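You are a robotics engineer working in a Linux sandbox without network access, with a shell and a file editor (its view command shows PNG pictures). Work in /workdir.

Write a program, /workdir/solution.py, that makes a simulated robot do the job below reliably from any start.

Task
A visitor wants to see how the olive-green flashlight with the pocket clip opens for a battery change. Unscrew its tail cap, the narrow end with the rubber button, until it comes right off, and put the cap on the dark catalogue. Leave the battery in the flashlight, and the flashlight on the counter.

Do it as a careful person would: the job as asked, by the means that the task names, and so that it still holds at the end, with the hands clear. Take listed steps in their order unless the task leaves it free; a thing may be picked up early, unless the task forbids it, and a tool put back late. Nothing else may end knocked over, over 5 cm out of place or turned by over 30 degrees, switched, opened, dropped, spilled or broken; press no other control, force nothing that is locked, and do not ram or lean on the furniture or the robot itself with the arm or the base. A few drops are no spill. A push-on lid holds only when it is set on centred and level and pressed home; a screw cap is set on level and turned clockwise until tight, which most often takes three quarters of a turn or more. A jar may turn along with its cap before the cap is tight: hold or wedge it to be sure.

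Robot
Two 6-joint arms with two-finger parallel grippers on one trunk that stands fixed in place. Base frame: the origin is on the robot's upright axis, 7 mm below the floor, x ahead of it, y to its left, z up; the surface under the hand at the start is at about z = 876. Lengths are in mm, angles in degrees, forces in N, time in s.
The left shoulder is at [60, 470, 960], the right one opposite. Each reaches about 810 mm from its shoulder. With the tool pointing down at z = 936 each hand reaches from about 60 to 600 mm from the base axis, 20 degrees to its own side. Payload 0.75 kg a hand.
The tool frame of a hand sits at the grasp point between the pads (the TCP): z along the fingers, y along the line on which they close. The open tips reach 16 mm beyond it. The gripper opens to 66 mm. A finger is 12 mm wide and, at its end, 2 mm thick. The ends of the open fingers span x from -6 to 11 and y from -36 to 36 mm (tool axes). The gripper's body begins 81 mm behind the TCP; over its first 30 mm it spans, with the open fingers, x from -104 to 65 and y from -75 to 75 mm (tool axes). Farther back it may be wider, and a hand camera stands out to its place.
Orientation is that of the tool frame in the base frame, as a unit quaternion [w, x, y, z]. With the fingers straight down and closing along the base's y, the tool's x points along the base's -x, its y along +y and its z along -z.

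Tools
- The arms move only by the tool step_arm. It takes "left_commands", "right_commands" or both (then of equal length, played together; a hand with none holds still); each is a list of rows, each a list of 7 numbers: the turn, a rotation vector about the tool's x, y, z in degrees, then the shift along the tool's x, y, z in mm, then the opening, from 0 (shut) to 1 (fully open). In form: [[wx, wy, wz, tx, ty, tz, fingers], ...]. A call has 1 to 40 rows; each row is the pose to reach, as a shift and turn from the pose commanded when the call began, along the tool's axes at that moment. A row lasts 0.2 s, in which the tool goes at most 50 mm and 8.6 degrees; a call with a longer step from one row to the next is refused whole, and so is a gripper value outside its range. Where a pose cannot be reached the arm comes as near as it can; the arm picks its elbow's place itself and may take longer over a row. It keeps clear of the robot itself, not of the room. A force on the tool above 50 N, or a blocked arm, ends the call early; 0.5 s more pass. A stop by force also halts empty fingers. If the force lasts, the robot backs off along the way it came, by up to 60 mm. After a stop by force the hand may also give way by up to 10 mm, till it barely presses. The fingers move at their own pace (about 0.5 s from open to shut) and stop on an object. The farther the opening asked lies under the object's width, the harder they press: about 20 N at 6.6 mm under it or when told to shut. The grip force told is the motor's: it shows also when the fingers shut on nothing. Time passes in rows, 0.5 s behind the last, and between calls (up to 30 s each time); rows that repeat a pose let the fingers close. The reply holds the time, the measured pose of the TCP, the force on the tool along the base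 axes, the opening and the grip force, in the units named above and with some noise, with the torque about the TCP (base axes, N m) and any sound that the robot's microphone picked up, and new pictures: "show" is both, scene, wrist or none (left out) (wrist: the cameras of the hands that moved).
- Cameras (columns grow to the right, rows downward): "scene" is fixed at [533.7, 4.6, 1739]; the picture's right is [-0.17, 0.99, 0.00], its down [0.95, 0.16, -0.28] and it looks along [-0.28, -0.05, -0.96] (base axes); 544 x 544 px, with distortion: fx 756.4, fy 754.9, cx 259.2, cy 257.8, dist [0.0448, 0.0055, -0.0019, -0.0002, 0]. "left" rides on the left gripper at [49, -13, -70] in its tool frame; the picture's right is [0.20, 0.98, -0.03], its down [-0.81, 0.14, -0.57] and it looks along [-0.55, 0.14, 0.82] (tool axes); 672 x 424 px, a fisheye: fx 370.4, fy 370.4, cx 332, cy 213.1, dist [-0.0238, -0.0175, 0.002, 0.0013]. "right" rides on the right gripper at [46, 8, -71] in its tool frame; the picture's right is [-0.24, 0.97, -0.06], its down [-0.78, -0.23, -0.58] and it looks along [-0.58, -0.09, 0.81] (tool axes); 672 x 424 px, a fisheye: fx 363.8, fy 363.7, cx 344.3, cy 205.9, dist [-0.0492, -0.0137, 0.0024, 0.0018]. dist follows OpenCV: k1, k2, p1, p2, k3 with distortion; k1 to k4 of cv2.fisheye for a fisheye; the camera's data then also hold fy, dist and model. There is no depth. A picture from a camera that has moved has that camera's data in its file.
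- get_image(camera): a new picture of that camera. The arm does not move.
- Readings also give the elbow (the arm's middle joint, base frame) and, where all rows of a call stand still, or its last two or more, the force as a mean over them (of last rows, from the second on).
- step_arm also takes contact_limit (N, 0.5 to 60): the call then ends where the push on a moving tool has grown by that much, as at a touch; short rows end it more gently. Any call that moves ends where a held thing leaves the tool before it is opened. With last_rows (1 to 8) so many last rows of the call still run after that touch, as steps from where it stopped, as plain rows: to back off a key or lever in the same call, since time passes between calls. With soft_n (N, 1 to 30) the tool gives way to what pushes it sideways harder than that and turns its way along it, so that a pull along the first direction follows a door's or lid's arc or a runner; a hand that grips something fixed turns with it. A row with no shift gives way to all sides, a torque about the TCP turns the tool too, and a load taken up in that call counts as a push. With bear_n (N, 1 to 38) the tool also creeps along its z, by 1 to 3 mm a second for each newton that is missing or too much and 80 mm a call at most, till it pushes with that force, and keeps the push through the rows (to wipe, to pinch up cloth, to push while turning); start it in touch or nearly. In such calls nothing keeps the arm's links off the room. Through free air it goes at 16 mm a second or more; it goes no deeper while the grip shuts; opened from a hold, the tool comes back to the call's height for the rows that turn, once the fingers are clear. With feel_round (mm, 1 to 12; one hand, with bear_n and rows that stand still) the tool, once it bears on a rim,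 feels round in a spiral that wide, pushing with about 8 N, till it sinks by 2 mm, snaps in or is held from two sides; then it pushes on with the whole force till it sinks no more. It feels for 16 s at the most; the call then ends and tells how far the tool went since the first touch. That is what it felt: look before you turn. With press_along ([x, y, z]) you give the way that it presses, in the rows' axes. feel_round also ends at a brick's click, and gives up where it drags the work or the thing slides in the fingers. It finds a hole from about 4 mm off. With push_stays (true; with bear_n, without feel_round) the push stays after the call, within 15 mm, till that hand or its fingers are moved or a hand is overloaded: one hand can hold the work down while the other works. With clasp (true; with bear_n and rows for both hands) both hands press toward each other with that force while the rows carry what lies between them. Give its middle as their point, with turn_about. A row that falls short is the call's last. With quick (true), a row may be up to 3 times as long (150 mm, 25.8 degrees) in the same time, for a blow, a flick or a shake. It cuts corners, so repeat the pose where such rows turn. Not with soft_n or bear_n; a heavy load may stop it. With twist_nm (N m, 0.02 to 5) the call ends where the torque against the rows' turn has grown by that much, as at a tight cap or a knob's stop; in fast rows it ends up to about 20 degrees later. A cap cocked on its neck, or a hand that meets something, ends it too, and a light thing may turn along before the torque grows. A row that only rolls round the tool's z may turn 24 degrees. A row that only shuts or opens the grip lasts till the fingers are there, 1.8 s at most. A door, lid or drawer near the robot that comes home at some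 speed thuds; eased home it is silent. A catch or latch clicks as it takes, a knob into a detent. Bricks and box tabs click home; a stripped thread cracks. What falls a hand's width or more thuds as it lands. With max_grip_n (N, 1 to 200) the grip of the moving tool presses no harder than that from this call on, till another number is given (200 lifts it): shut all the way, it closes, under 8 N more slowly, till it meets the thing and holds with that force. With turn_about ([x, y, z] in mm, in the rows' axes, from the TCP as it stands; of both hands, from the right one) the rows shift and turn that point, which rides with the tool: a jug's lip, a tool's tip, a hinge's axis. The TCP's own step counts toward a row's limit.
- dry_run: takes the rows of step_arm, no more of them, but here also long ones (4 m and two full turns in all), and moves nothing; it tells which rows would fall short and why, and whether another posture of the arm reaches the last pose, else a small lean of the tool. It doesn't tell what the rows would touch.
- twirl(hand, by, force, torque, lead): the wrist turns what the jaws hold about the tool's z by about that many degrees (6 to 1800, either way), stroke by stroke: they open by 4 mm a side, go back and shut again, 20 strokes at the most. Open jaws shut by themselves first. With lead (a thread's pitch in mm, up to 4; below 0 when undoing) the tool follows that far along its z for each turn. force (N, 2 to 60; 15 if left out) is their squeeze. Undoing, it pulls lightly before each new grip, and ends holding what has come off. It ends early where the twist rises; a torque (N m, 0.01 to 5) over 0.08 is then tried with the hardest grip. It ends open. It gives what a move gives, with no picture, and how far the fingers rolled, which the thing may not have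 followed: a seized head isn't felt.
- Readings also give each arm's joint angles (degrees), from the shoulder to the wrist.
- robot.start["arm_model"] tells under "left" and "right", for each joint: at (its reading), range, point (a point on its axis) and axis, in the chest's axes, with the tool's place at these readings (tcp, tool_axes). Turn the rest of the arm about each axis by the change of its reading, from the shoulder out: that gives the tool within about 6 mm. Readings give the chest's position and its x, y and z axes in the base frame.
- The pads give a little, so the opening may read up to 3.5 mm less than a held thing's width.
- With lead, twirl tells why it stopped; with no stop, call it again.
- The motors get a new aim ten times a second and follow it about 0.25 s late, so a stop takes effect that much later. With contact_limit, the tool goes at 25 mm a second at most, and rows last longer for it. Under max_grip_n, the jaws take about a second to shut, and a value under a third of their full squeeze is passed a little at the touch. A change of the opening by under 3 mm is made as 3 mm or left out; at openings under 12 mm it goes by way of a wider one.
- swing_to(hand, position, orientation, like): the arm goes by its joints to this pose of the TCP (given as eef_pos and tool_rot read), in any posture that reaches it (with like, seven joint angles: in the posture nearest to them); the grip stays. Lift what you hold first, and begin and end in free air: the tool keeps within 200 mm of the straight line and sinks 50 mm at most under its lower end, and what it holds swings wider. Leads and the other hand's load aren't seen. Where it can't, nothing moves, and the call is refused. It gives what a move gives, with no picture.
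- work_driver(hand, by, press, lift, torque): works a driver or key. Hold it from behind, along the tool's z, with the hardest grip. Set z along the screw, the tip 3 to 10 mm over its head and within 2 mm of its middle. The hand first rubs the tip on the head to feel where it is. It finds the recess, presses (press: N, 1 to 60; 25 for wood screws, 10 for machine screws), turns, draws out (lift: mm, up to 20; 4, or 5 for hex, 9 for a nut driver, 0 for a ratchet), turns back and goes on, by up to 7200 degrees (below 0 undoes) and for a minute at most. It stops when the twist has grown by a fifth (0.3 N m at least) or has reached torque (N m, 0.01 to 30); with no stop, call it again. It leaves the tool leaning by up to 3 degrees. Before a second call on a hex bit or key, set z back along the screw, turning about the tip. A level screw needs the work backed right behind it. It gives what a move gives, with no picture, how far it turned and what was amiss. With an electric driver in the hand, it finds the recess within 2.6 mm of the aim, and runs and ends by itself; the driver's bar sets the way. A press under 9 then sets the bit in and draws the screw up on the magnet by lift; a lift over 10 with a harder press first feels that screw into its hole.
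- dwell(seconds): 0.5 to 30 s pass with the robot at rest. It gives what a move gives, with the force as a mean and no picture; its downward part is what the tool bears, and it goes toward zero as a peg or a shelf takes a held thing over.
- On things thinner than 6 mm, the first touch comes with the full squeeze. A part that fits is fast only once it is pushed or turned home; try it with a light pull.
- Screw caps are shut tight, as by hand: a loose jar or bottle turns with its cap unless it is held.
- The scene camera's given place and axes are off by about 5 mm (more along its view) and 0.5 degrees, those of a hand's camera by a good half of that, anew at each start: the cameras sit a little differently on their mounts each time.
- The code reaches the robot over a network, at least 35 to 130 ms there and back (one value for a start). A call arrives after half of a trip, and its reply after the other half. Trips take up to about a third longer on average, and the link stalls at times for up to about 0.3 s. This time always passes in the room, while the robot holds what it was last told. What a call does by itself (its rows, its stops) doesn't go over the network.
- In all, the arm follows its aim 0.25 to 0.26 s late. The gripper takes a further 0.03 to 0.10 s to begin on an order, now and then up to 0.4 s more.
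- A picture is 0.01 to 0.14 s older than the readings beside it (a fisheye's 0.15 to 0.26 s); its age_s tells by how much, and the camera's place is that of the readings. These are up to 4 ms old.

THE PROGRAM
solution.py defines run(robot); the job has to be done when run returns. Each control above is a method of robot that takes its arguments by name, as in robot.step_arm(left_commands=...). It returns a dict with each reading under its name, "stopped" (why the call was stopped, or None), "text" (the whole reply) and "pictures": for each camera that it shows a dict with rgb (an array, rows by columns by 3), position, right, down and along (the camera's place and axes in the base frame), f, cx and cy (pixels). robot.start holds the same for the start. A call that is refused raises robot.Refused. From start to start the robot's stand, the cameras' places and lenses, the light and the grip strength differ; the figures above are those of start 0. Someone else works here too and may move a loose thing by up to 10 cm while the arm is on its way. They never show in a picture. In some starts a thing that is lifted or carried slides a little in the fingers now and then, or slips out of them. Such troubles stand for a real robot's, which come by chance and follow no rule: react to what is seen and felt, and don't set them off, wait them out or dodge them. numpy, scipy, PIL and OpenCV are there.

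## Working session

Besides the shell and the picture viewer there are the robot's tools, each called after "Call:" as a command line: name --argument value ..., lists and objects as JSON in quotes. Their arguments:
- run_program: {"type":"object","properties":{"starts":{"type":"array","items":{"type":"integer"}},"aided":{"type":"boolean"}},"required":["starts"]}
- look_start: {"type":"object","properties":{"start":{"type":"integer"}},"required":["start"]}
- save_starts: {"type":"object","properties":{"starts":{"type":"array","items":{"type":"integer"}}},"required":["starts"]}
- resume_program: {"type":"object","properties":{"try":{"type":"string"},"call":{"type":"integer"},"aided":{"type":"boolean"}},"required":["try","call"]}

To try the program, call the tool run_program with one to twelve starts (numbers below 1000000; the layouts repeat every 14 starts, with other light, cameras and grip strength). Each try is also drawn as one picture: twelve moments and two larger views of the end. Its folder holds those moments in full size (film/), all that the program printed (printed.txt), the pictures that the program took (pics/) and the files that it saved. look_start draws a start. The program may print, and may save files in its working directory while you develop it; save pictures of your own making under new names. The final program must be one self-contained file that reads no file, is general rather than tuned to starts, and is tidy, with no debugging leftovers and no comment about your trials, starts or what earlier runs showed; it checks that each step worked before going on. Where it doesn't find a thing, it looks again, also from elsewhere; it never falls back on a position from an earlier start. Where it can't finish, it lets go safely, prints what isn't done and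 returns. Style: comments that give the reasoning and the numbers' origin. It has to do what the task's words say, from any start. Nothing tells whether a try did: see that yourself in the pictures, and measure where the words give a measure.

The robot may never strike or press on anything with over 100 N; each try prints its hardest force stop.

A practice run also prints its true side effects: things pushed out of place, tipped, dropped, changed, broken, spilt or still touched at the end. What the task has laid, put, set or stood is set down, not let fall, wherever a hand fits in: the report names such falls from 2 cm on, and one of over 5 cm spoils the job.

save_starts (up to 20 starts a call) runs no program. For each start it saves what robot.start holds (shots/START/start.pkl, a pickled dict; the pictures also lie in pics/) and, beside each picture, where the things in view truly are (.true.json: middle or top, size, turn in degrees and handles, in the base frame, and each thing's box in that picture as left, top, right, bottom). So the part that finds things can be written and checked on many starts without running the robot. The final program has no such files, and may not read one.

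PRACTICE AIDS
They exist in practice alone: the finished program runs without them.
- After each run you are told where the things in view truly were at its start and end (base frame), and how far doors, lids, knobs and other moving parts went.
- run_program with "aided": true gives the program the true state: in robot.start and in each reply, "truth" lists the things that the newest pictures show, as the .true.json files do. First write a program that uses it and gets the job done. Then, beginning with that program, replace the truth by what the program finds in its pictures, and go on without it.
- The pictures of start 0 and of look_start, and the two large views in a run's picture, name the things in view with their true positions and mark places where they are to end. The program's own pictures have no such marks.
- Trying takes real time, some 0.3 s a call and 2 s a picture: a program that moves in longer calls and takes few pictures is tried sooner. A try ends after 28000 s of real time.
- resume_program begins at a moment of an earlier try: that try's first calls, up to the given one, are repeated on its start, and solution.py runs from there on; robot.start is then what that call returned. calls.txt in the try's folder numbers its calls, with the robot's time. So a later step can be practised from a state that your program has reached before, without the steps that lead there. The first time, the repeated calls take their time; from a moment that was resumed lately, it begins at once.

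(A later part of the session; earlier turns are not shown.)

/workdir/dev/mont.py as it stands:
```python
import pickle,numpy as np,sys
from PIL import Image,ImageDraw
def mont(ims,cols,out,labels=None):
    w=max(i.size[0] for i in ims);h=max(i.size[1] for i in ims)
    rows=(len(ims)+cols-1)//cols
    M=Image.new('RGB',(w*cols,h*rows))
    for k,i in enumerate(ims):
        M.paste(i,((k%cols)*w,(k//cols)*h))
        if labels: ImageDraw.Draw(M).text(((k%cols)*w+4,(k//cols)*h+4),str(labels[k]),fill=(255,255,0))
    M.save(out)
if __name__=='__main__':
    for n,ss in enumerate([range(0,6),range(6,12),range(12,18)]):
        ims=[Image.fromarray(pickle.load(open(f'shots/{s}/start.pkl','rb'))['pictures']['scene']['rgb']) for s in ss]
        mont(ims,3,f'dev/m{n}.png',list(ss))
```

View /workdir/dev/m0.png

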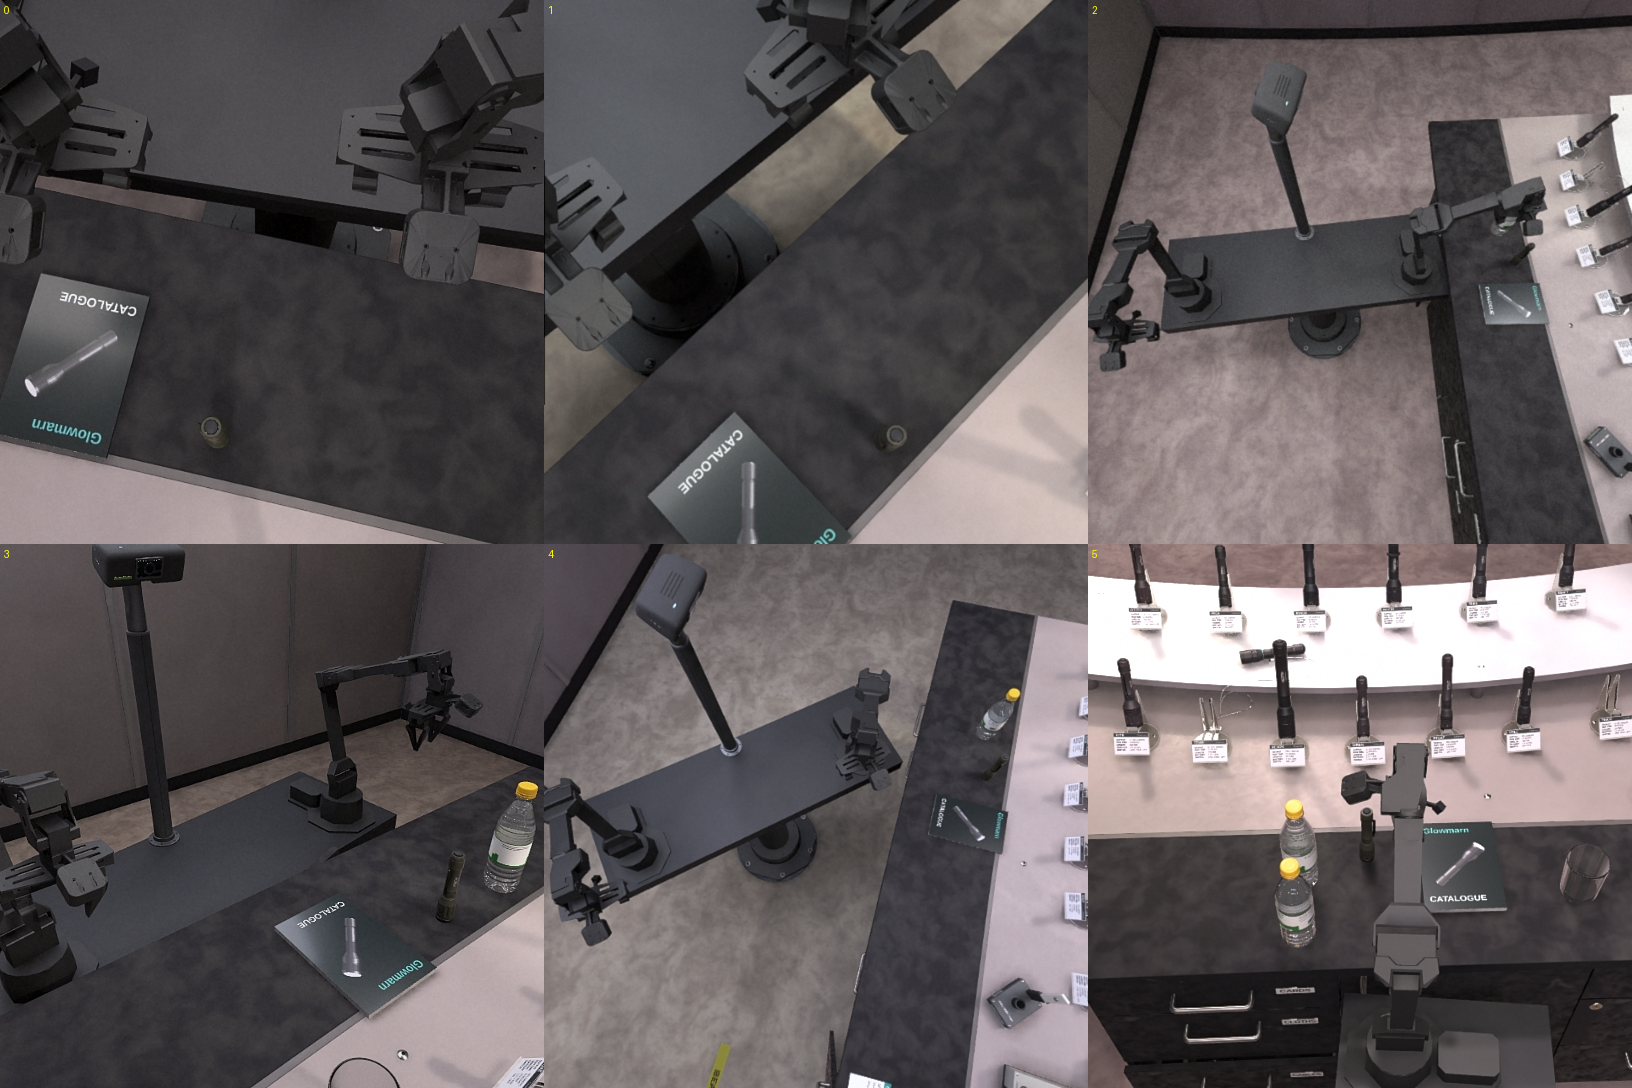

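View /workdir/dev/m1.png

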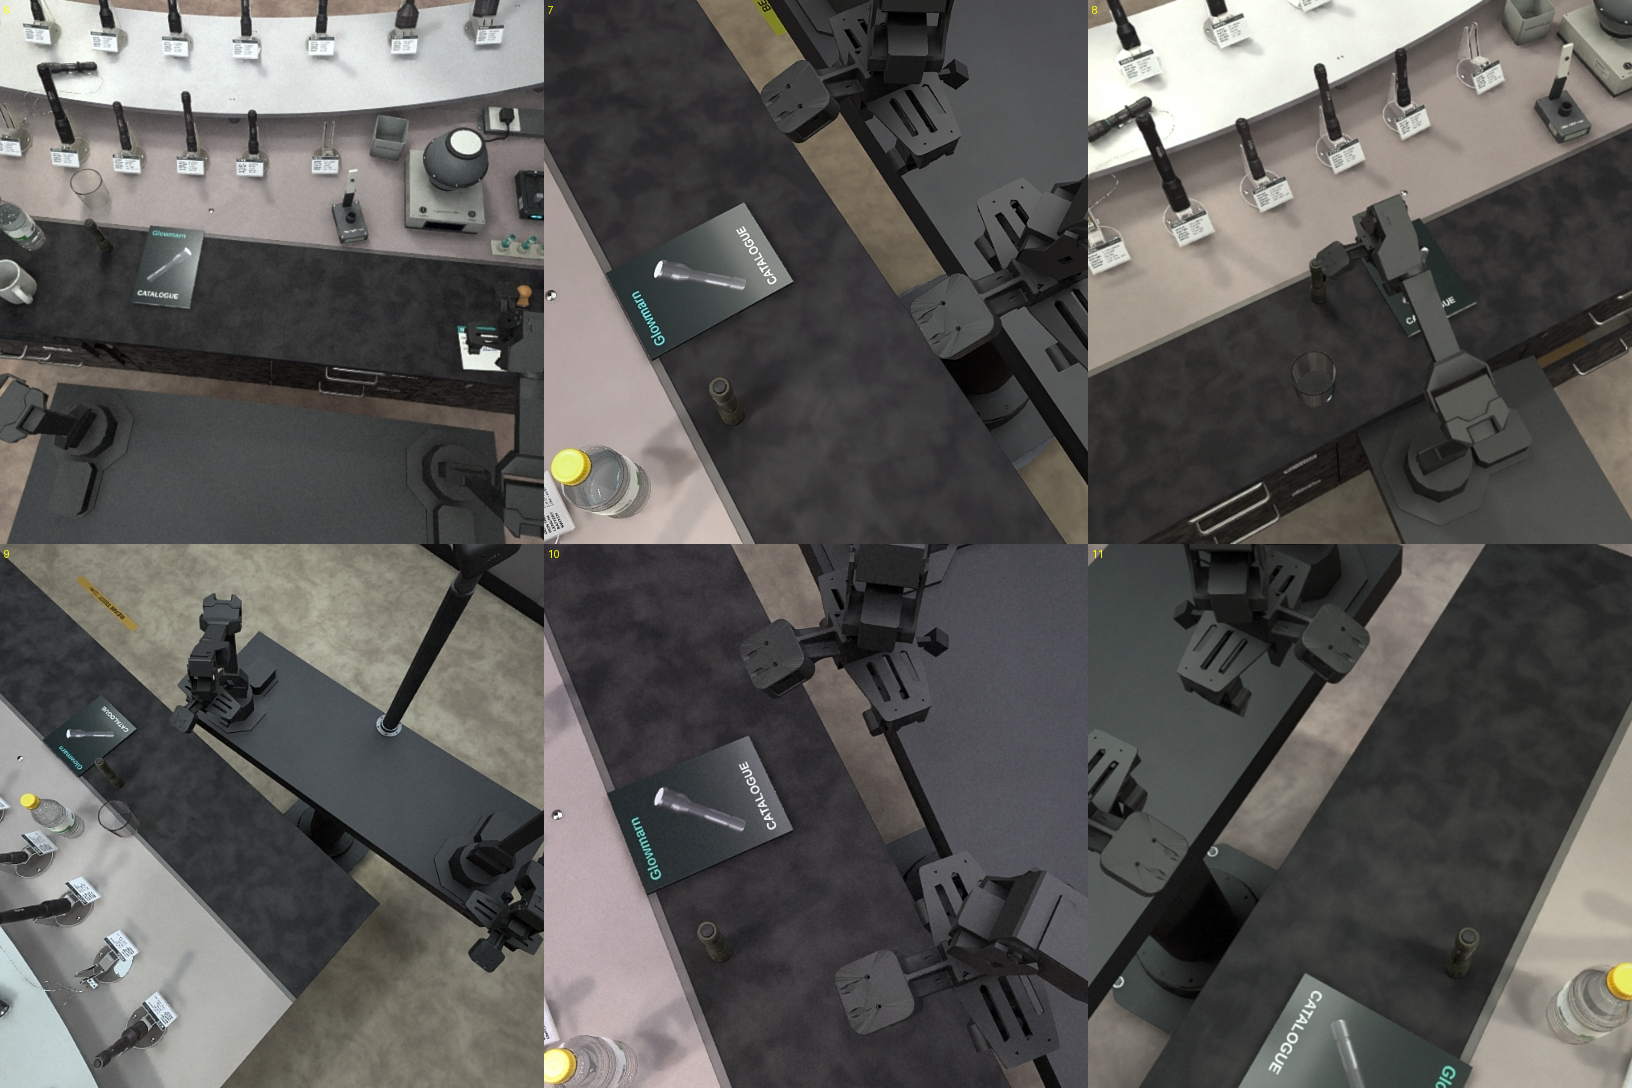

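View /workdir/dev/m2.png

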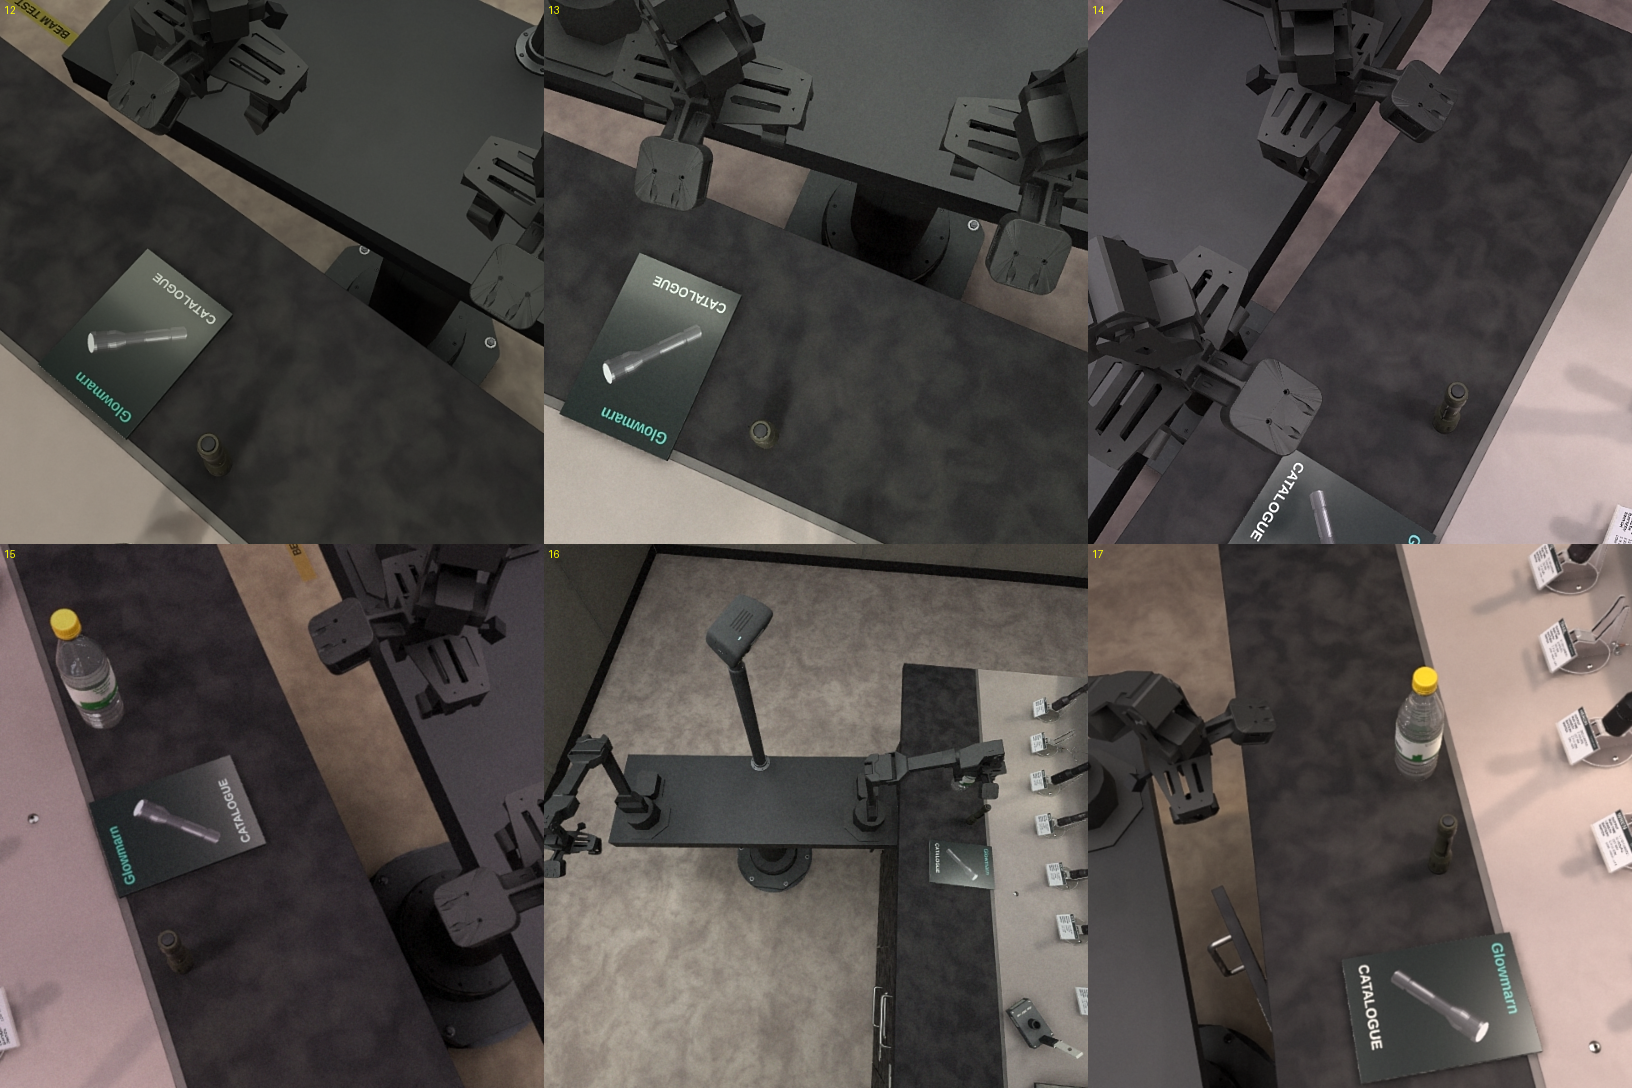

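```bash
cd /workdir && python3 -c "
import json,pickle
for s in range(20):
    t=json.load(open(f'shots/{s}/pics/000_scene.true.json'))['things']
    d=pickle.load(open(f'shots/{s}/start.pkl','rb'))
    print(s, d['left_eef_pos'],d['right_eef_pos'],d['pictures']['scene']['position'],d['pictures']['scene']['f'])
    for x in t:
        if x['name']=='lid' or 'switch' in x['name']: continue
        print('   ',x['name'],x['centre'],x.get('size'),x.get('yaw'),x.get('tilt'),x.get('foot_top_z'))
"
```

```text
0 [271.0, 104.0, 1133.9] [302.5, -185.2, 1134.2] [ 533.7    4.6 1739. ] 756.4
    slim clip flashlight [490.0, -44.0, 929.0] [28.0, 28.0, 107.0] -14.0 0 [876.0, 983.0]
    tail cap [490.0, -44.0, 995.0] [23.0, 23.0, 22.0] -14.0 0 [983.0, 1006.0]
    bound catalogue [437.0, -221.0, 880.0] [132.0, 188.0, 9.0] -93.0 0 [876.0, 884.0]
    water bottle [502.0, -461.0, 975.0] [59.0, 59.0, 198.0] -103.0 0 [876.0, 1074.0]
    water bottle [638.0, -369.0, 975.0] [59.0, 59.0, 198.0] -58.0 0 [876.0, 1074.0]
1 [308.7, 174.4, 1151.3] [272.0, -102.0, 1126.2] [ 550.8  -54.1 1753.7] 734.1
    slim clip flashlight [578.0, 30.0, 921.0] [28.0, 28.0, 108.0] 9.0 0 [867.0, 975.0]
    tail cap [578.0, 30.0, 987.0] [23.0, 23.0, 23.0] 9.0 0 [975.0, 998.0]
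    bound catalogue [536.0, -143.0, 871.0] [135.0, 194.0, 9.0] -87.0 0 [867.0, 875.0]
    finch flashlight pocket clip [580.0, 17.0, 948.0] None None None None
    water bottle [586.0, -335.0, 967.0] [60.0, 60.0, 199.0] -152.0 0 [867.0, 1066.0]
2 [66.3, 733.5, 1187.5] [300.3, -469.5, 1157.8] [ 612.4  141.2 2213.8] 336.3
    slim clip flashlight [118.0, 836.0, 1024.0] [31.0, 31.0, 120.0] 82.0 0 [964.0, 1084.0]
    tail cap [118.0, 836.0, 1097.0] [26.0, 26.0, 25.0] 82.0 0 [1084.0, 1110.0]
    water bottle [-37.0, 815.0, 1075.0] [66.0, 66.0, 222.0] 130.0 0 [964.0, 1186.0]
    finch flashlight pocket clip [132.0, 834.0, 1054.0] None None None None
    bound catalogue [286.0, 776.0, 969.0] [159.0, 224.0, 10.0] -6.0 0 [964.0, 974.0]
    spec card [140.0, 1088.0, 1002.0] [77.0, 49.0, 1.0] -4.0 50 [983.0, 1022.0]
    spec card [-40.0, 1107.0, 1002.0] [77.0, 49.0, 1.0] -5.0 50 [983.0, 1022.0]
    slim fluted flashlight [139.0, 1156.0, 1063.0] [29.0, 29.0, 113.0] -4.0 21 [1005.0, 1120.0]
3 [300.3, 469.9, 1157.7] [300.1, -469.6, 1157.6] [ 929.9 -659.4 1681.4] 528.2
    slim clip flashlight [598.0, 116.0, 1050.0] [32.0, 32.0, 123.0] -8.0 0 [988.0, 1111.0]
    water bottle [620.0, 293.0, 1102.0] [68.0, 68.0, 227.0] 159.0 0 [988.0, 1215.0]
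    battery tester [663.0, -611.0, 1038.0] [80.0, 117.0, 99.0] -50.0 0 [988.0, 1087.0]
    tester contact arm [704.0, -577.0, 1131.0] None None None None
4 [288.6, 303.9, 1225.2] [300.5, -470.1, 1157.5] [ 671.1   -3.9 2234.7] 376.6
    slim clip flashlight [421.0, 761.0, 1055.0] [32.0, 32.0, 123.0] 60.0 0 [994.0, 1117.0]
5 [299.9, 469.7, 1157.9] [66.5, -735.9, 1217.4] [  78.1  110.6 2283.7] 756.4
    slim clip flashlight [147.0, -842.0, 1050.0] [32.0, 32.0, 123.0] -77.0 0 [988.0, 1111.0]
    tail cap [147.0, -842.0, 1125.0] [27.0, 27.0, 26.0] -77.0 0 [1112.0, 1137.0]
    finch flashlight pocket clip [133.0, -846.0, 1080.0] None None None None
    water bottle [277.0, -779.0, 1102.0] [68.0, 68.0, 227.0] 12.0 0 [988.0, 1215.0]
    water bottle [267.0, -645.0, 1102.0] [68.0, 68.0, 227.0] 127.0 0 [988.0, 1215.0]
    bound catalogue [-49.0, -829.0, 994.0] [165.0, 223.0, 10.0] -174.0 0 [988.0, 999.0]
    tumbler [-292.0, -789.0, 1037.0] [85.0, 83.0, 98.0] -79.0 0 [988.0, 1086.0]
    spec card [163.0, -1109.0, 1028.0] [79.0, 50.0, 1.0] -172.0 50 [1008.0, 1048.0]
6 [143.8, 720.7, 1223.6] [300.4, -470.1, 1157.6] [ -22.4  -21.7 2208.2] 472.5
    slim clip flashlight [530.0, 505.0, 1056.0] [32.0, 32.0, 122.0] -16.0 0 [995.0, 1118.0]
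    order card [356.0, -550.0, 996.0] [157.0, 111.0, 1.0] -86.0 0 [995.0, 996.0]
    rubber stamp [493.0, -614.0, 1037.0] [66.0, 34.0, 83.0] -90.0 0 [995.0, 1078.0]
    mug [372.0, 682.0, 1046.0] [123.0, 83.0, 101.0] -127.0 0 [995.0, 1096.0]
    pen [334.0, -762.0, 1001.0] [158.0, 14.0, 11.0] -65.0 0 [995.0, 1006.0]
    ink pad [444.0, -752.0, 1003.0] [111.0, 73.0, 16.0] -90.0 0 [995.0, 1011.0]
    ink pad lid [519.0, -752.0, 1006.0] None None None None
    battery [647.0, -598.0, 1036.0] [17.0, 17.0, 69.0] 180.0 0 [1002.0, 1071.0]
    water bottle [531.0, 712.0, 1108.0] [68.0, 68.0, 226.0] -116.0 0 [995.0, 1221.0]
    battery [647.0, -651.0, 1036.0] [17.0, 17.0, 69.0] 180.0 0 [1002.0, 1071.0]
    lumen meter zero key [711.0, -499.0, 1063.0] None None None None
    lumen meter power key [711.0, -368.0, 1063.0] None None None None
    battery [647.0, -704.0, 1036.0] [17.0, 17.0, 69.0] 180.0 0 [1002.0, 1071.0]
    tail cap [530.0, 505.0, 1131.0] [26.0, 26.0, 26.0] -16.0 0 [1118.0, 1144.0]
7 [262.5, 124.3, 1119.0] [280.0, -77.1, 1117.9] [ 516.5  230.5 1706.1] 726.9
    slim clip flashlight [520.0, 30.0, 914.0] [28.0, 28.0, 107.0] 13.0 0 [861.0, 968.0]
    tail cap [520.0, 30.0, 980.0] [23.0, 23.0, 22.0] 13.0 0 [968.0, 991.0]
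    finch flashlight pocket clip [523.0, 18.0, 941.0] None None None None
    bound catalogue [483.0, -140.0, 865.0] [129.0, 195.0, 8.0] -88.0 0 [861.0, 869.0]
    water bottle [662.0, 49.0, 960.0] [59.0, 59.0, 198.0] 71.0 0 [861.0, 1059.0]
8 [300.0, 470.0, 1157.4] [66.5, -737.6, 1210.3] [ 350.  -217.8 2314.5] 726.9
    slim clip flashlight [155.0, -844.0, 1045.0] [31.0, 31.0, 121.0] -101.0 0 [984.0, 1105.0]
    tail cap [155.0, -844.0, 1118.0] [26.0, 26.0, 25.0] -101.0 0 [1106.0, 1131.0]
    finch flashlight pocket clip [141.0, -842.0, 1075.0] None None None None
    bound catalogue [-43.0, -813.0, 989.0] [159.0, 226.0, 10.0] -176.0 0 [984.0, 994.0]
    tumbler [234.0, -666.0, 1032.0] [84.0, 82.0, 97.0] 144.0 0 [984.0, 1081.0]
    spec card [159.0, -1094.0, 1023.0] [78.0, 49.0, 1.0] -173.0 50 [1004.0, 1042.0]
    spec card [-25.0, -1125.0, 1023.0] [78.0, 49.0, 1.0] -172.0 50 [1004.0, 1042.0]
9 [300.1, 469.8, 1157.8] [284.7, -307.5, 1224.0] [ 640.7  132.9 2141.9] 418.1
    slim clip flashlight [542.0, -502.0, 1056.0] [32.0, 32.0, 122.0] -11.0 0 [995.0, 1117.0]
    tail cap [542.0, -502.0, 1130.0] [26.0, 26.0, 26.0] -11.0 0 [1117.0, 1143.0]
    tumbler [621.0, -396.0, 1043.0] [85.0, 83.0, 97.0] -133.0 0 [995.0, 1092.0]
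10 [300.5, 188.5, 1130.0] [276.4, -89.3, 1128.5] [ 452.1  216.6 1732.8] 719.7
    slim clip flashlight [498.0, 46.0, 925.0] [28.0, 28.0, 106.0] -8.0 0 [872.0, 978.0]
    tail cap [498.0, 46.0, 990.0] [23.0, 23.0, 22.0] -8.0 0 [979.0, 1001.0]
    bound catalogue [469.0, -130.0, 876.0] [145.0, 198.0, 9.0] -86.0 0 [872.0, 881.0]
    water bottle [654.0, 127.0, 970.0] [59.0, 59.0, 196.0] 115.0 0 [872.0, 1068.0]
11 [275.3, 93.7, 1159.5] [257.9, -133.9, 1159.8] [ 572.2 -213.2 1756.7] 734.1
    slim clip flashlight [565.0, 4.0, 954.0] [29.0, 29.0, 110.0] -11.0 0 [899.0, 1009.0]
    tail cap [565.0, 4.0, 1021.0] [24.0, 24.0, 23.0] -11.0 0 [1009.0, 1032.0]
    finch flashlight pocket clip [562.0, -9.0, 981.0] None None None None
    bound catalogue [524.0, -159.0, 903.0] [143.0, 214.0, 9.0] -89.0 0 [899.0, 908.0]
    water bottle [571.0, -384.0, 1000.0] [61.0, 61.0, 203.0] -82.0 0 [899.0, 1101.0]
12 [275.1, 94.8, 1159.5] [288.6, -206.3, 1159.9] [ 604.9   55.2 1756.8] 741.5
    slim clip flashlight [547.0, -66.0, 953.0] [29.0, 29.0, 110.0] -23.0 0 [898.0, 1009.0]
    bound catalogue [481.0, -227.0, 902.0] [138.0, 187.0, 8.0] -96.0 0 [898.0, 906.0]
    tail cap [547.0, -66.0, 1021.0] [24.0, 24.0, 23.0] -23.0 0 [1009.0, 1032.0]
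    water bottle [508.0, -493.0, 1000.0] [61.0, 61.0, 204.0] -63.0 0 [898.0, 1102.0]
13 [281.0, 74.3, 1137.3] [309.4, -172.5, 1138.5] [ 561.1  -23.1 1755.8] 748.9
    slim clip flashlight [544.0, -71.0, 933.0] [28.0, 28.0, 108.0] -4.0 0 [879.0, 987.0]
    tail cap [544.0, -71.0, 999.0] [23.0, 23.0, 23.0] -4.0 0 [987.0, 1010.0]
    finch flashlight pocket clip [543.0, -84.0, 960.0] None None None None
    bound catalogue [495.0, -227.0, 884.0] [135.0, 206.0, 9.0] -95.0 0 [879.0, 888.0]
14 [280.9, 75.1, 1133.4] [305.1, -180.8, 1161.1] [ 496.9 -266.2 1715.2] 726.9
    slim clip flashlight [490.0, -43.0, 929.0] [28.0, 28.0, 107.0] -14.0 0 [876.0, 983.0]
    tail cap [490.0, -43.0, 995.0] [23.0, 23.0, 22.0] -14.0 0 [983.0, 1006.0]
    finch flashlight pocket clip [487.0, -55.0, 956.0] None None None None
    bound catalogue [437.0, -221.0, 880.0] [132.0, 188.0, 9.0] -93.0 0 [876.0, 884.0]
    water bottle [502.0, -461.0, 975.0] [59.0, 59.0, 198.0] -103.0 0 [876.0, 1074.0]
    water bottle [638.0, -368.0, 975.0] [59.0, 59.0, 198.0] -58.0 0 [876.0, 1074.0]
15 [258.4, 132.1, 1126.4] [268.6, -111.1, 1126.3] [ 526.   215.8 1736.4] 726.9
    slim clip flashlight [578.0, 30.0, 921.0] [28.0, 28.0, 108.0] 9.0 0 [867.0, 975.0]
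    tail cap [578.0, 30.0, 987.0] [23.0, 23.0, 23.0] 9.0 0 [975.0, 998.0]
    bound catalogue [536.0, -143.0, 871.0] [135.0, 194.0, 9.0] -87.0 0 [867.0, 875.0]
    finch flashlight pocket clip [580.0, 17.0, 948.0] None None None None
    water bottle [586.0, -335.0, 967.0] [60.0, 60.0, 199.0] -152.0 0 [867.0, 1066.0]
16 [66.2, 738.5, 1184.6] [300.4, -469.5, 1157.7] [ 587.   221.6 2225. ] 349.8
    slim clip flashlight [118.0, 836.0, 1024.0] [31.0, 31.0, 120.0] 82.0 0 [964.0, 1084.0]
    tail cap [118.0, 836.0, 1097.0] [26.0, 26.0, 25.0] 82.0 0 [1084.0, 1110.0]
    water bottle [-37.0, 815.0, 1075.0] [66.0, 66.0, 222.0] 130.0 0 [964.0, 1186.0]
    finch flashlight pocket clip [132.0, 834.0, 1054.0] None None None None
    bound catalogue [286.0, 776.0, 969.0] [159.0, 224.0, 10.0] -6.0 0 [964.0, 974.0]
    spec card [140.0, 1088.0, 1002.0] [77.0, 49.0, 1.0] -4.0 50 [983.0, 1022.0]
    spec card [-40.0, 1107.0, 1002.0] [77.0, 49.0, 1.0] -5.0 50 [983.0, 1022.0]
    slim fluted flashlight [139.0, 1156.0, 1063.0] [29.0, 29.0, 113.0] -4.0 21 [1005.0, 1120.0]
17 [286.6, 208.5, 1218.4] [300.2, -470.1, 1157.5] [ 368.3 -266.  2018.7] 741.5
    slim clip flashlight [598.0, 116.0, 1050.0] [32.0, 32.0, 123.0] -8.0 0 [988.0, 1111.0]
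    tail cap [598.0, 116.0, 1124.0] [27.0, 27.0, 26.0] -8.0 0 [1112.0, 1137.0]
    finch flashlight pocket clip [596.0, 102.0, 1080.0] None None None None
    water bottle [620.0, 293.0, 1102.0] [68.0, 68.0, 227.0] 159.0 0 [988.0, 1215.0]
    battery tester [663.0, -611.0, 1038.0] [80.0, 117.0, 99.0] -50.0 0 [988.0, 1087.0]
    tester contact arm [704.0, -577.0, 1131.0] None None None None
    bound catalogue [530.0, -80.0, 993.0] [164.0, 242.0, 9.0] -97.0 0 [988.0, 998.0]
18 [290.9, 301.8, 1225.5] [300.3, -470.0, 1157.4] [ 175.5  178.9 2277.3] 748.9
    slim clip flashlight [421.0, 761.0, 1055.0] [32.0, 32.0, 123.0] 60.0 0 [994.0, 1117.0]
19 [299.8, 469.7, 1157.9] [66.7, -735.6, 1215.7] [ 600.1 -288.2 2250.8] 346.7
    slim clip flashlight [147.0, -842.0, 1050.0] [32.0, 32.0, 123.0] -77.0 0 [988.0, 1111.0]
    tail cap [147.0, -842.0, 1125.0] [27.0, 27.0, 26.0] -77.0 0 [1112.0, 1137.0]
    water bottle [277.0, -779.0, 1102.0] [68.0, 68.0, 227.0] 12.0 0 [988.0, 1215.0]
    water bottle [267.0, -645.0, 1102.0] [68.0, 68.0, 227.0] 127.0 0 [988.0, 1215.0]
    bound catalogue [-49.0, -829.0, 994.0] [165.0, 223.0, 10.0] -174.0 0 [988.0, 999.0]
    tumbler [-292.0, -789.0, 1037.0] [85.0, 83.0, 98.0] -79.0 0 [988.0, 1086.0]
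    spec card [163.0, -1109.0, 1028.0] [79.0, 50.0, 1.0] -172.0 50 [1008.0, 1048.0]
```

```bash
cd /workdir && python3 -c "
import sys; sys.path.insert(0,'dev')
from mont import *
ims=[];lab=[]
for s,c in [(1,'right'),(2,'left'),(4,'left'),(5,'right'),(6,'left'),(9,'right')]:
    ims.append(Image.fromarray(pickle.load(open(f'shots/{s}/start.pkl','rb'))['pictures'][c]['rgb']));lab.append((s,c))
mont(ims,2,'dev/m0.png',lab)
"
```

```text
(no output)
```

View /workdir/dev/m0.png

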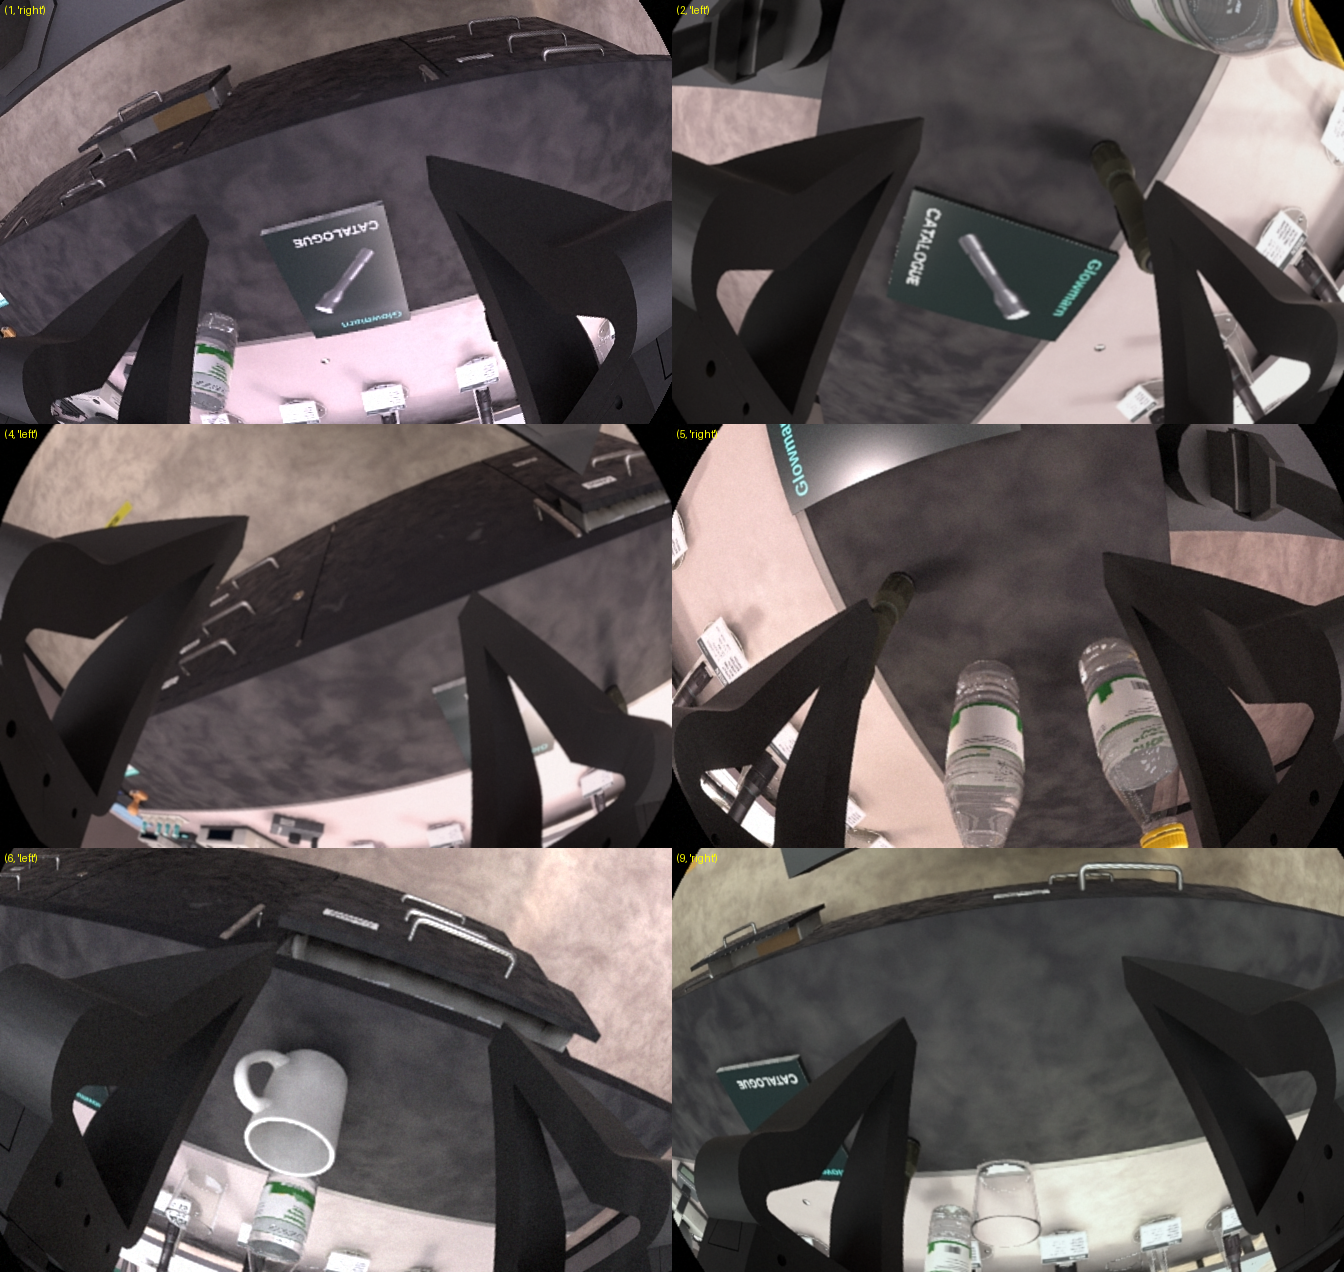

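```bash
cd /workdir && cat > dev/xlib.py <<'E'
import numpy as np, pickle, cv2
from scipy.spatial.transform import Rotation as Rot
np.set_printoptions(precision=1,suppress=True,linewidth=160)
def q2R(q): return Rot.from_quat([q[1],q[2],q[3],q[0]]).as_matrix()
def R2q(R):
    x,y,z,w=Rot.from_matrix(R).as_quat(); return [float(w),float(x),float(y),float(z)]
def Rz(a): return Rot.from_euler('z',a,degrees=True).as_matrix()
def Ry(a): return Rot.from_euler('y',a,degrees=True).as_matrix()
def Rx(a): return Rot.from_euler('x',a,degrees=True).as_matrix()
DOWN=np.diag([-1.,1,-1])
class Arm:
    def __init__(s,robot,side,W):
        s.r=robot;s.side=side;s.W=W
        s.p,s.R=s.pose(); s.g=1.0
    def pose(s):
        d=s.W['last'];return np.array(d[s.side+'_eef_pos']),q2R(d[s.side+'_tool_rot'])
    def say(s,tag):
        d=s.W['last'];p,R=s.pose()
        print(tag,s.side,'t',d['clock'],'p',p,'err',p-s.p,np.degrees(Rot.from_matrix(R@s.R.T).as_rotvec()),'F',d[s.side+'_wrist_force'],'M',d[s.side+'_moment'],'w',d[s.side+'_width'],d[s.side+'_grasp_force'],'q',np.array(d[s.side+'_joint angles']).round(0),d['stopped'])
    def go(s,p=None,R=None,g=None,v=30,w=7,hold=2,**kw):
        p=s.p if p is None else np.array(p,float); R=s.R if R is None else R
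        if g is not None: s.g=g
        rv=np.degrees(Rot.from_matrix(s.R.T@R).as_rotvec()); t=s.R.T@(p-s.p)
        n=int(max(1,np.ceil(np.linalg.norm(t)/v),np.ceil(np.linalg.norm(rv)/w)))
        if n+hold>40:
            s.go((p+s.p)/2,s.R@Rot.from_rotvec(rv/2,degrees=True).as_matrix(),v=v,w=w,hold=0,**kw)
            return s.go(p,R,v=v,w=w,hold=hold,**kw)
        rows=[[*map(float,rv*min(1,(i+1)/n)),*map(float,t*min(1,(i+1)/n)),s.g] for i in range(n+hold)]
        d=s.r.step_arm(**{s.side+'_commands':rows},**kw)
        s.W['last']=d;s.p=p;s.R=R
        return d
def truth(d,name):
    for t in d.get('truth',[]) if isinstance(d.get('truth'),list) else d.get('truth',{}).get('things',[]):
        if t['name']==name: return t
def project(c,P):
    P=np.atleast_2d(P)-c['position']
    x,y,z=P@c['right'],P@c['down'],P@c['along']
    k=c['dist']
    if c['model']=='fisheye':
        r=np.hypot(x,y)+1e-9;th=np.arctan2(r,z)
        td=th*(1+k[0]*th**2+k[1]*th**4+k[2]*th**6+k[3]*th**8)
        u,v=x/r*td,y/r*td
    else:
        a,b=x/z,y/z;r2=a*a+b*b;f=1+k[0]*r2+k[1]*r2**2+k[4]*r2**3
        u=a*f+2*k[2]*a*b+k[3]*(r2+2*a*a);v=b*f+k[2]*(r2+2*b*b)+2*k[3]*a*b
    return np.stack([c['cx']+c['f']*u,c['cy']+c['fy']*v],-1)
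E
cat > dev/e1.py <<'E'
def run(robot):
    W={'last':robot.start};log=[]
    print(type(robot.start['truth']), [m for m in dir(robot) if not m.startswith('_')])
    A=Arm(robot,'right',W)
    cap=truth(robot.start,'tail cap');c=np.array(cap['centre'])
    def snap(tag,cam='right'):
        d=robot.get_image(camera=cam);log.append((tag,d))
        for n in ('tail cap','slim clip flashlight'):
            t=truth(d,n)
            if t: print('   ',n,t['centre'],t['yaw'],t['tilt'],t.get('box'),project(d['pictures'][cam],t['centre']))
        return d
    A.say('start')
    R=Rz(45)@DOWN
    for h in (130,80,40):
        d=A.go(c+[0,0,h],R);A.say('above');snap('above%d'%h)
    print(d['text']);print(d.keys())
    print(log[-1][1]['text']);print(log[-1][1].keys())
    for a in (90,135,0,-45,45):
        A.go(R=Rz(a)@DOWN);A.say('rot');snap('rot%d'%a)
    pickle.dump(log,open('log.pkl','wb'))
E
cat dev/xlib.py dev/e1.py > solution.py
```

```text
(no output)
```

Call:
run_program --starts '[0]' --aided true

```text
start 0: the program ran to its end; ended at 21 s after 16 calls; force stops 0; side effects: none; picture: runs/003_start0/film.png
truly, at the start (base frame, mm): slim clip flashlight middle [490.0, -44.0, 929.0], turned -14.0 degrees; finch flashlight tail switch middle [490.0, -44.0, 1008.0], slid to -0.0 (shut 0.0, open 2.0); tail cap middle [490.0, -44.0, 995.0], turned -14.0 degrees; bound catalogue middle [437.0, -221.0, 880.0], turned -93.0 degrees; lid middle [502.0, -461.0, 1071.0], turned -103.0 degrees; water bottle middle [502.0, -461.0, 975.0], turned -103.0 degrees; lid middle [638.0, -369.0, 1071.0], turned -58.0 degrees; water bottle middle [638.0, -369.0, 975.0], turned -58.0 degrees
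truly, at the end (base frame, mm): slim clip flashlight middle [490.0, -44.0, 929.0], turned -14.0 degrees; finch flashlight tail switch middle [490.0, -44.0, 1008.0], slid to -0.0 (shut 0.0, open 2.0); tail cap middle [490.0, -44.0, 995.0], turned -14.0 degrees; finch flashlight pocket clip middle [487.0, -56.0, 956.0], turned to -0.0 degrees (shut 0.0, open 6.0); bound catalogue middle [437.0, -221.0, 880.0], turned -93.0 degrees; spec card middle [708.0, -77.0, 910.0], turned -91.0 degrees; water bottle middle [638.0, -369.0, 975.0], turned -58.0 degrees; water bottle middle [502.0, -461.0, 975.0], turned -103.0 degrees; spec card middle [713.0, -242.0, 910.0], turned -90.0 degrees; slim fluted flashlight middle [768.0, -72.0, 964.0], turned -91.0 degrees; spec card middle [716.0, 85.0, 910.0], turned -92.0 degrees; tail cap middle [791.0, -73.0, 1022.0], turned -91.0 degrees; slim finned flashlight middle [779.0, -243.0, 979.0], turned -90.0 degrees; tail cap middle [806.0, -243.0, 1051.0], turned -90.0 degrees; spec card middle [717.0, -398.0, 910.0], turned -89.0 degrees; long flashlight middle [791.0, 82.0, 1000.0], turned -92.0 degrees
truly, parts that move: finch flashlight tail switch slides from 0 (shut) to 2 (open) mm: -0 at the start, -0 to -0 on the way, -0 at the end; finch flashlight pocket clip turns from 0 (shut) to 6 (open) degrees: -0 at the start, -0 to -0 on the way, -0 at the end
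e: [20.09, 20.58, 8.4]
right_moment: [-0.35, 0.31, -0.05]
right_width: 66.0
right_grasp_force: 0.0
right_joint angles: [46.7, 27.4, 0.0, 57.5, 0.0, 97.1, 26.1]
right_elbow: [190.9, -330.9, 1199.1]
right joints allow a turn about the tool's z of: [140.0, -200.0]
chest position: [-0.0, -0.0, 960.1]
chest axes: [[1.0, 0.0, 0.0], [0.0, 1.0, 0.0], [0.0, 0.0, 1.0]]
dict_keys(['stopped', 'text', 'clock', 'left_eef_pos', 'left_tool_rot', 'left_wrist_force', 'left_mean force', 'left_moment', 'left_width', 'left_grasp_force', 'left_joint angles', 'left_elbow', 'right_eef_pos', 'right_tool_rot', 'right_wrist_force', 'right_mean force', 'right_moment', 'right_width', 'right_grasp_force', 'right_joint angles', 'right_elbow', "right joints allow a turn about the tool's z of", 'chest position', 'chest axes', 'truth', 'pictures'])
taken
dict_keys(['stopped', 'text', 'taken', 'truth', 'pictures'])
rot right t 6.9 p [ 390.4 -118.7 1026. ] err [-99.6 -74.7  -9. ] [ -1.5   1.  -24.7] F [11.5, 13.5, 0.9] M [0.26, -0.2, -0.02] w 66.0 0.1 q [ 47.  27.   0.  58.   0.  97. -19.] None
    tail cap [490.0, -44.0, 995.0] -14.0 0 None [[278.4 361.2]]
    slim clip flashlight [490.0, -44.0, 929.0] -14.0 0 None [[284.  275.3]]
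rot right t 9.3 p [ 390.3 -118.7 1026. ] err [-99.7 -74.7  -9. ] [ -1.5   1.  -24.8] F [11.9, 13.6, 1.5] M [0.29, -0.15, -0.01] w 66.0 0.1 q [ 47.  27.   0.  58.   0.  97. -64.] None
    tail cap [490.0, -44.0, 995.0] -14.0 0 None [[107.7 286.7]]
    slim clip flashlight [490.0, -44.0, 929.0] -14.0 0 None [[148.2 207. ]]
rot right t 14.4 p [ 390.2 -119.1 1026.7] err [-99.8 -75.1  -8.3] [ -1.5   0.8 -24.2] F [11.4, 11.5, 1.5] M [0.06, -0.14, 0.04] w 66.0 0.2 q [47. 27.  0. 58.  0. 97. 71.] None
    tail cap [490.0, -44.0, 995.0] -14.0 0 None [[601.8 212.5]]
    slim clip flashlight [490.0, -44.0, 929.0] -14.0 0 None [[541.8 145.3]]
rot right t 16.8 p [ 389.  -120.7 1026.3] err [-101.   -76.7   -8.7] [ -1.7   1.  -24. ] F [-2.7, -3.6, -8.4] M [0.3, -0.35, 0.05] w 66.0 0.0 q [ 47.  27.   0.  59.  -0.  96. 116.] None
    tail cap [490.0, -44.0, 995.0] -14.0 0 None [[638.7   1.9]]
    slim clip flashlight [490.0, -44.0, 929.0] -14.0 0 None [[551.8 -20.6]]
rot right t 20.5 p [ 389.  -119.9 1028.9] err [-101.   -75.9   -6.1] [ -1.5   1.  -24.6] F [7.7, 6.0, -0.6] M [-0.15, 0.18, -0.03] w 66.0 0.1 q [47. 27.  0. 58.  0. 97. 26.] None
    tail cap [490.0, -44.0, 995.0] -14.0 0 None [[459.5 332.5]]
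    slim clip flashlight [490.0, -44.0, 929.0] -14.0 0 None [[433.5 251.7]]
```

```bash
cd /workdir && head -40 runs/003_start0/printed.txt; ls -R runs/003_start0 | head -50; cat runs/003_start0/calls.txt | cut -c1-200
```

```text
<class 'list'> ['Refused', 'start']
start right t 0.0 p [ 302.5 -185.2 1134.2] err [0. 0. 0.] [0. 0. 0.] F [-0.2, -0.1, 0.4] M [-0.03, -0.01, 0.02] w 66.0 0.1 q [ 50.   5.   0.  69.  -0. 106.  50.] None
above right t 1.5 p [ 387.1 -121.8 1131.9] err [-102.9  -77.8    6.9] [  0.1  -0.2 -24.6] F [-12.9, -14.3, -11.3] M [0.3, -0.37, -0.08] w 66.0 0.1 q [ 47.  37.   0.  18.  -0. 124.  26.] None
    tail cap [490.0, -44.0, 995.0] -14.0 0 None [[419.  213.6]]
    slim clip flashlight [490.0, -44.0, 929.0] -14.0 0 None [[401.9 168.5]]
above right t 3.0 p [ 391.4 -118.2 1065.4] err [-98.6 -74.2  -9.6] [ -1.6   0.9 -24.4] F [22.0, 24.0, 12.1] M [-0.36, 0.31, -0.05] w 66.0 0.0 q [ 47.  29.   0.  47.   0. 106.  26.] None
    tail cap [490.0, -44.0, 995.0] -14.0 0 None [[442. 282.]]
    slim clip flashlight [490.0, -44.0, 929.0] -14.0 0 None [[420.1 216.6]]
above right t 4.5 p [ 391.2 -118.6 1026.5] err [-98.8 -74.6  -8.5] [ -1.6   0.9 -24.5] F [19.6, 20.7, 7.7] M [-0.35, 0.31, -0.05] w 66.0 0.0 q [47. 27.  0. 58.  0. 97. 26.] None
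    tail cap [490.0, -44.0, 995.0] -14.0 0 None [[458.9 335. ]]
    slim clip flashlight [490.0, -44.0, 929.0] -14.0 0 None [[432.9 252.7]]
clock: 4.5
left_eef_pos: [271.0, 104.0, 1133.9]
left_tool_rot: [-0.003, 0.001, 1.0, 0.005]
left_wrist_force: [0.5, 1.2, -1.2]
left_mean force: [-0.45, 1.46, -1.03]
left_moment: [-0.14, 0.01, -0.04]
left_width: 66.0
left_grasp_force: 0.2
left_joint angles: [60.0, 16.8, 0.0, 53.0, 0.0, 110.9, 59.9]
left_elbow: [132.1, 346.0, 1230.0]
right_eef_pos: [391.2, -118.6, 1026.5]
right_tool_rot: [-0.013, -0.178, 0.984, -0.01]
right_wrist_force: [19.6, 20.7, 7.7]
right_mean force: [20.09, 20.58, 8.4]
right_moment: [-0.35, 0.31, -0.05]
right_width: 66.0
right_grasp_force: 0.0
right_joint angles: [46.7, 27.4, 0.0, 57.5, 0.0, 97.1, 26.1]
right_elbow: [190.9, -330.9, 1199.1]
right joints allow a turn about the tool's z of: [140.0, -200.0]
chest position: [-0.0, -0.0, 960.1]
chest axes: [[1.0, 0.0, 0.0], [0.0, 1.0, 0.0], [0.0, 0.0, 1.0]]
dict_keys(['stopped', 'text', 'clock', 'left_eef_pos', 'left_tool_rot', 'left_wrist_force', 'left_mean force', 'left_moment', 'left_width', 'left_grasp_force', 'left_joint angles', 'left_elbow', 'right_eef_pos', 'right_tool_rot', 'right_wrist_force', 'right_mean force', 'right_moment', 'right_width', 'right_grasp_force', 'right_joint angles', 'right_elbow', "right joints allow a turn about the tool's z of", 'chest position', 'chest axes', 'truth', 'pictures'])
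taken
dict_keys(['stopped', 'text', 'taken', 'truth', 'pictures'])
rot right t 6.9 p [ 390.4 -118.7 1026. ] err [-99.6 -74.7  -9. ] [ -1.5   1.  -24.7] F [11.5, 13.5, 0.9] M [0.26, -0.2, -0.02] w 66.0 0.1 q [ 47.  27.   0.  58.   0.  97. -19.] None
    tail cap [490.0, -44.0, 995.0] -14.0 0 None [[278.4 361.2]]
    slim clip flashlight [490.0, -44.0, 929.0] -14.0 0 None [[284.  275.3]]
rot right t 9.3 p [ 390.3 -118.7 1026. ] err [-99.7 -74.7  -9. ] [ -1.5   1.  -24.8] F [11.9, 13.6, 1.5] M [0.29, -0.15, -0.01] w 66.0 0.1 q [ 47.  27.   0.  58.   0.  97. -64.] None
runs/003_start0:
calls.txt
film
film.png
log.pkl
pics
printed.txt
solution.py

runs/003_start0/film:
00_0s.png
01_0s.png
02_7s.png
03_7s.png
04_7s.png
05_14s.png
06_14s.png
07_20s.png
08_20s.png
09_20s.png
10_21s.png
11_21s.png

runs/003_start0/pics:
000_left.json
000_left.png
000_right.json
000_right.png
000_scene.json
000_scene.png
002_right.json
002_right.png
004_right.json
004_right.png
006_right.json
006_right.png
009_right.json
009_right.png
011_right.json
011_right.png
014_right.json
014_right.png
016_right.json
016_right.png
019_right.json
019_right.png
1 1.5 s step_arm
2 1.6 s get_image
3 3.0 s step_arm
4 3.1 s get_image
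5 4.5 s step_arm
6 4.5 s get_image
7 6.9 s step_arm
8 7.0 s get_image
9 9.3 s step_arm
10 9.4 s get_image
11 14.4 s step_arm
12 14.4 s get_image
13 16.8 s step_arm
14 16.9 s get_image
15 20.5 s step_arm
16 20.5 s get_image
```

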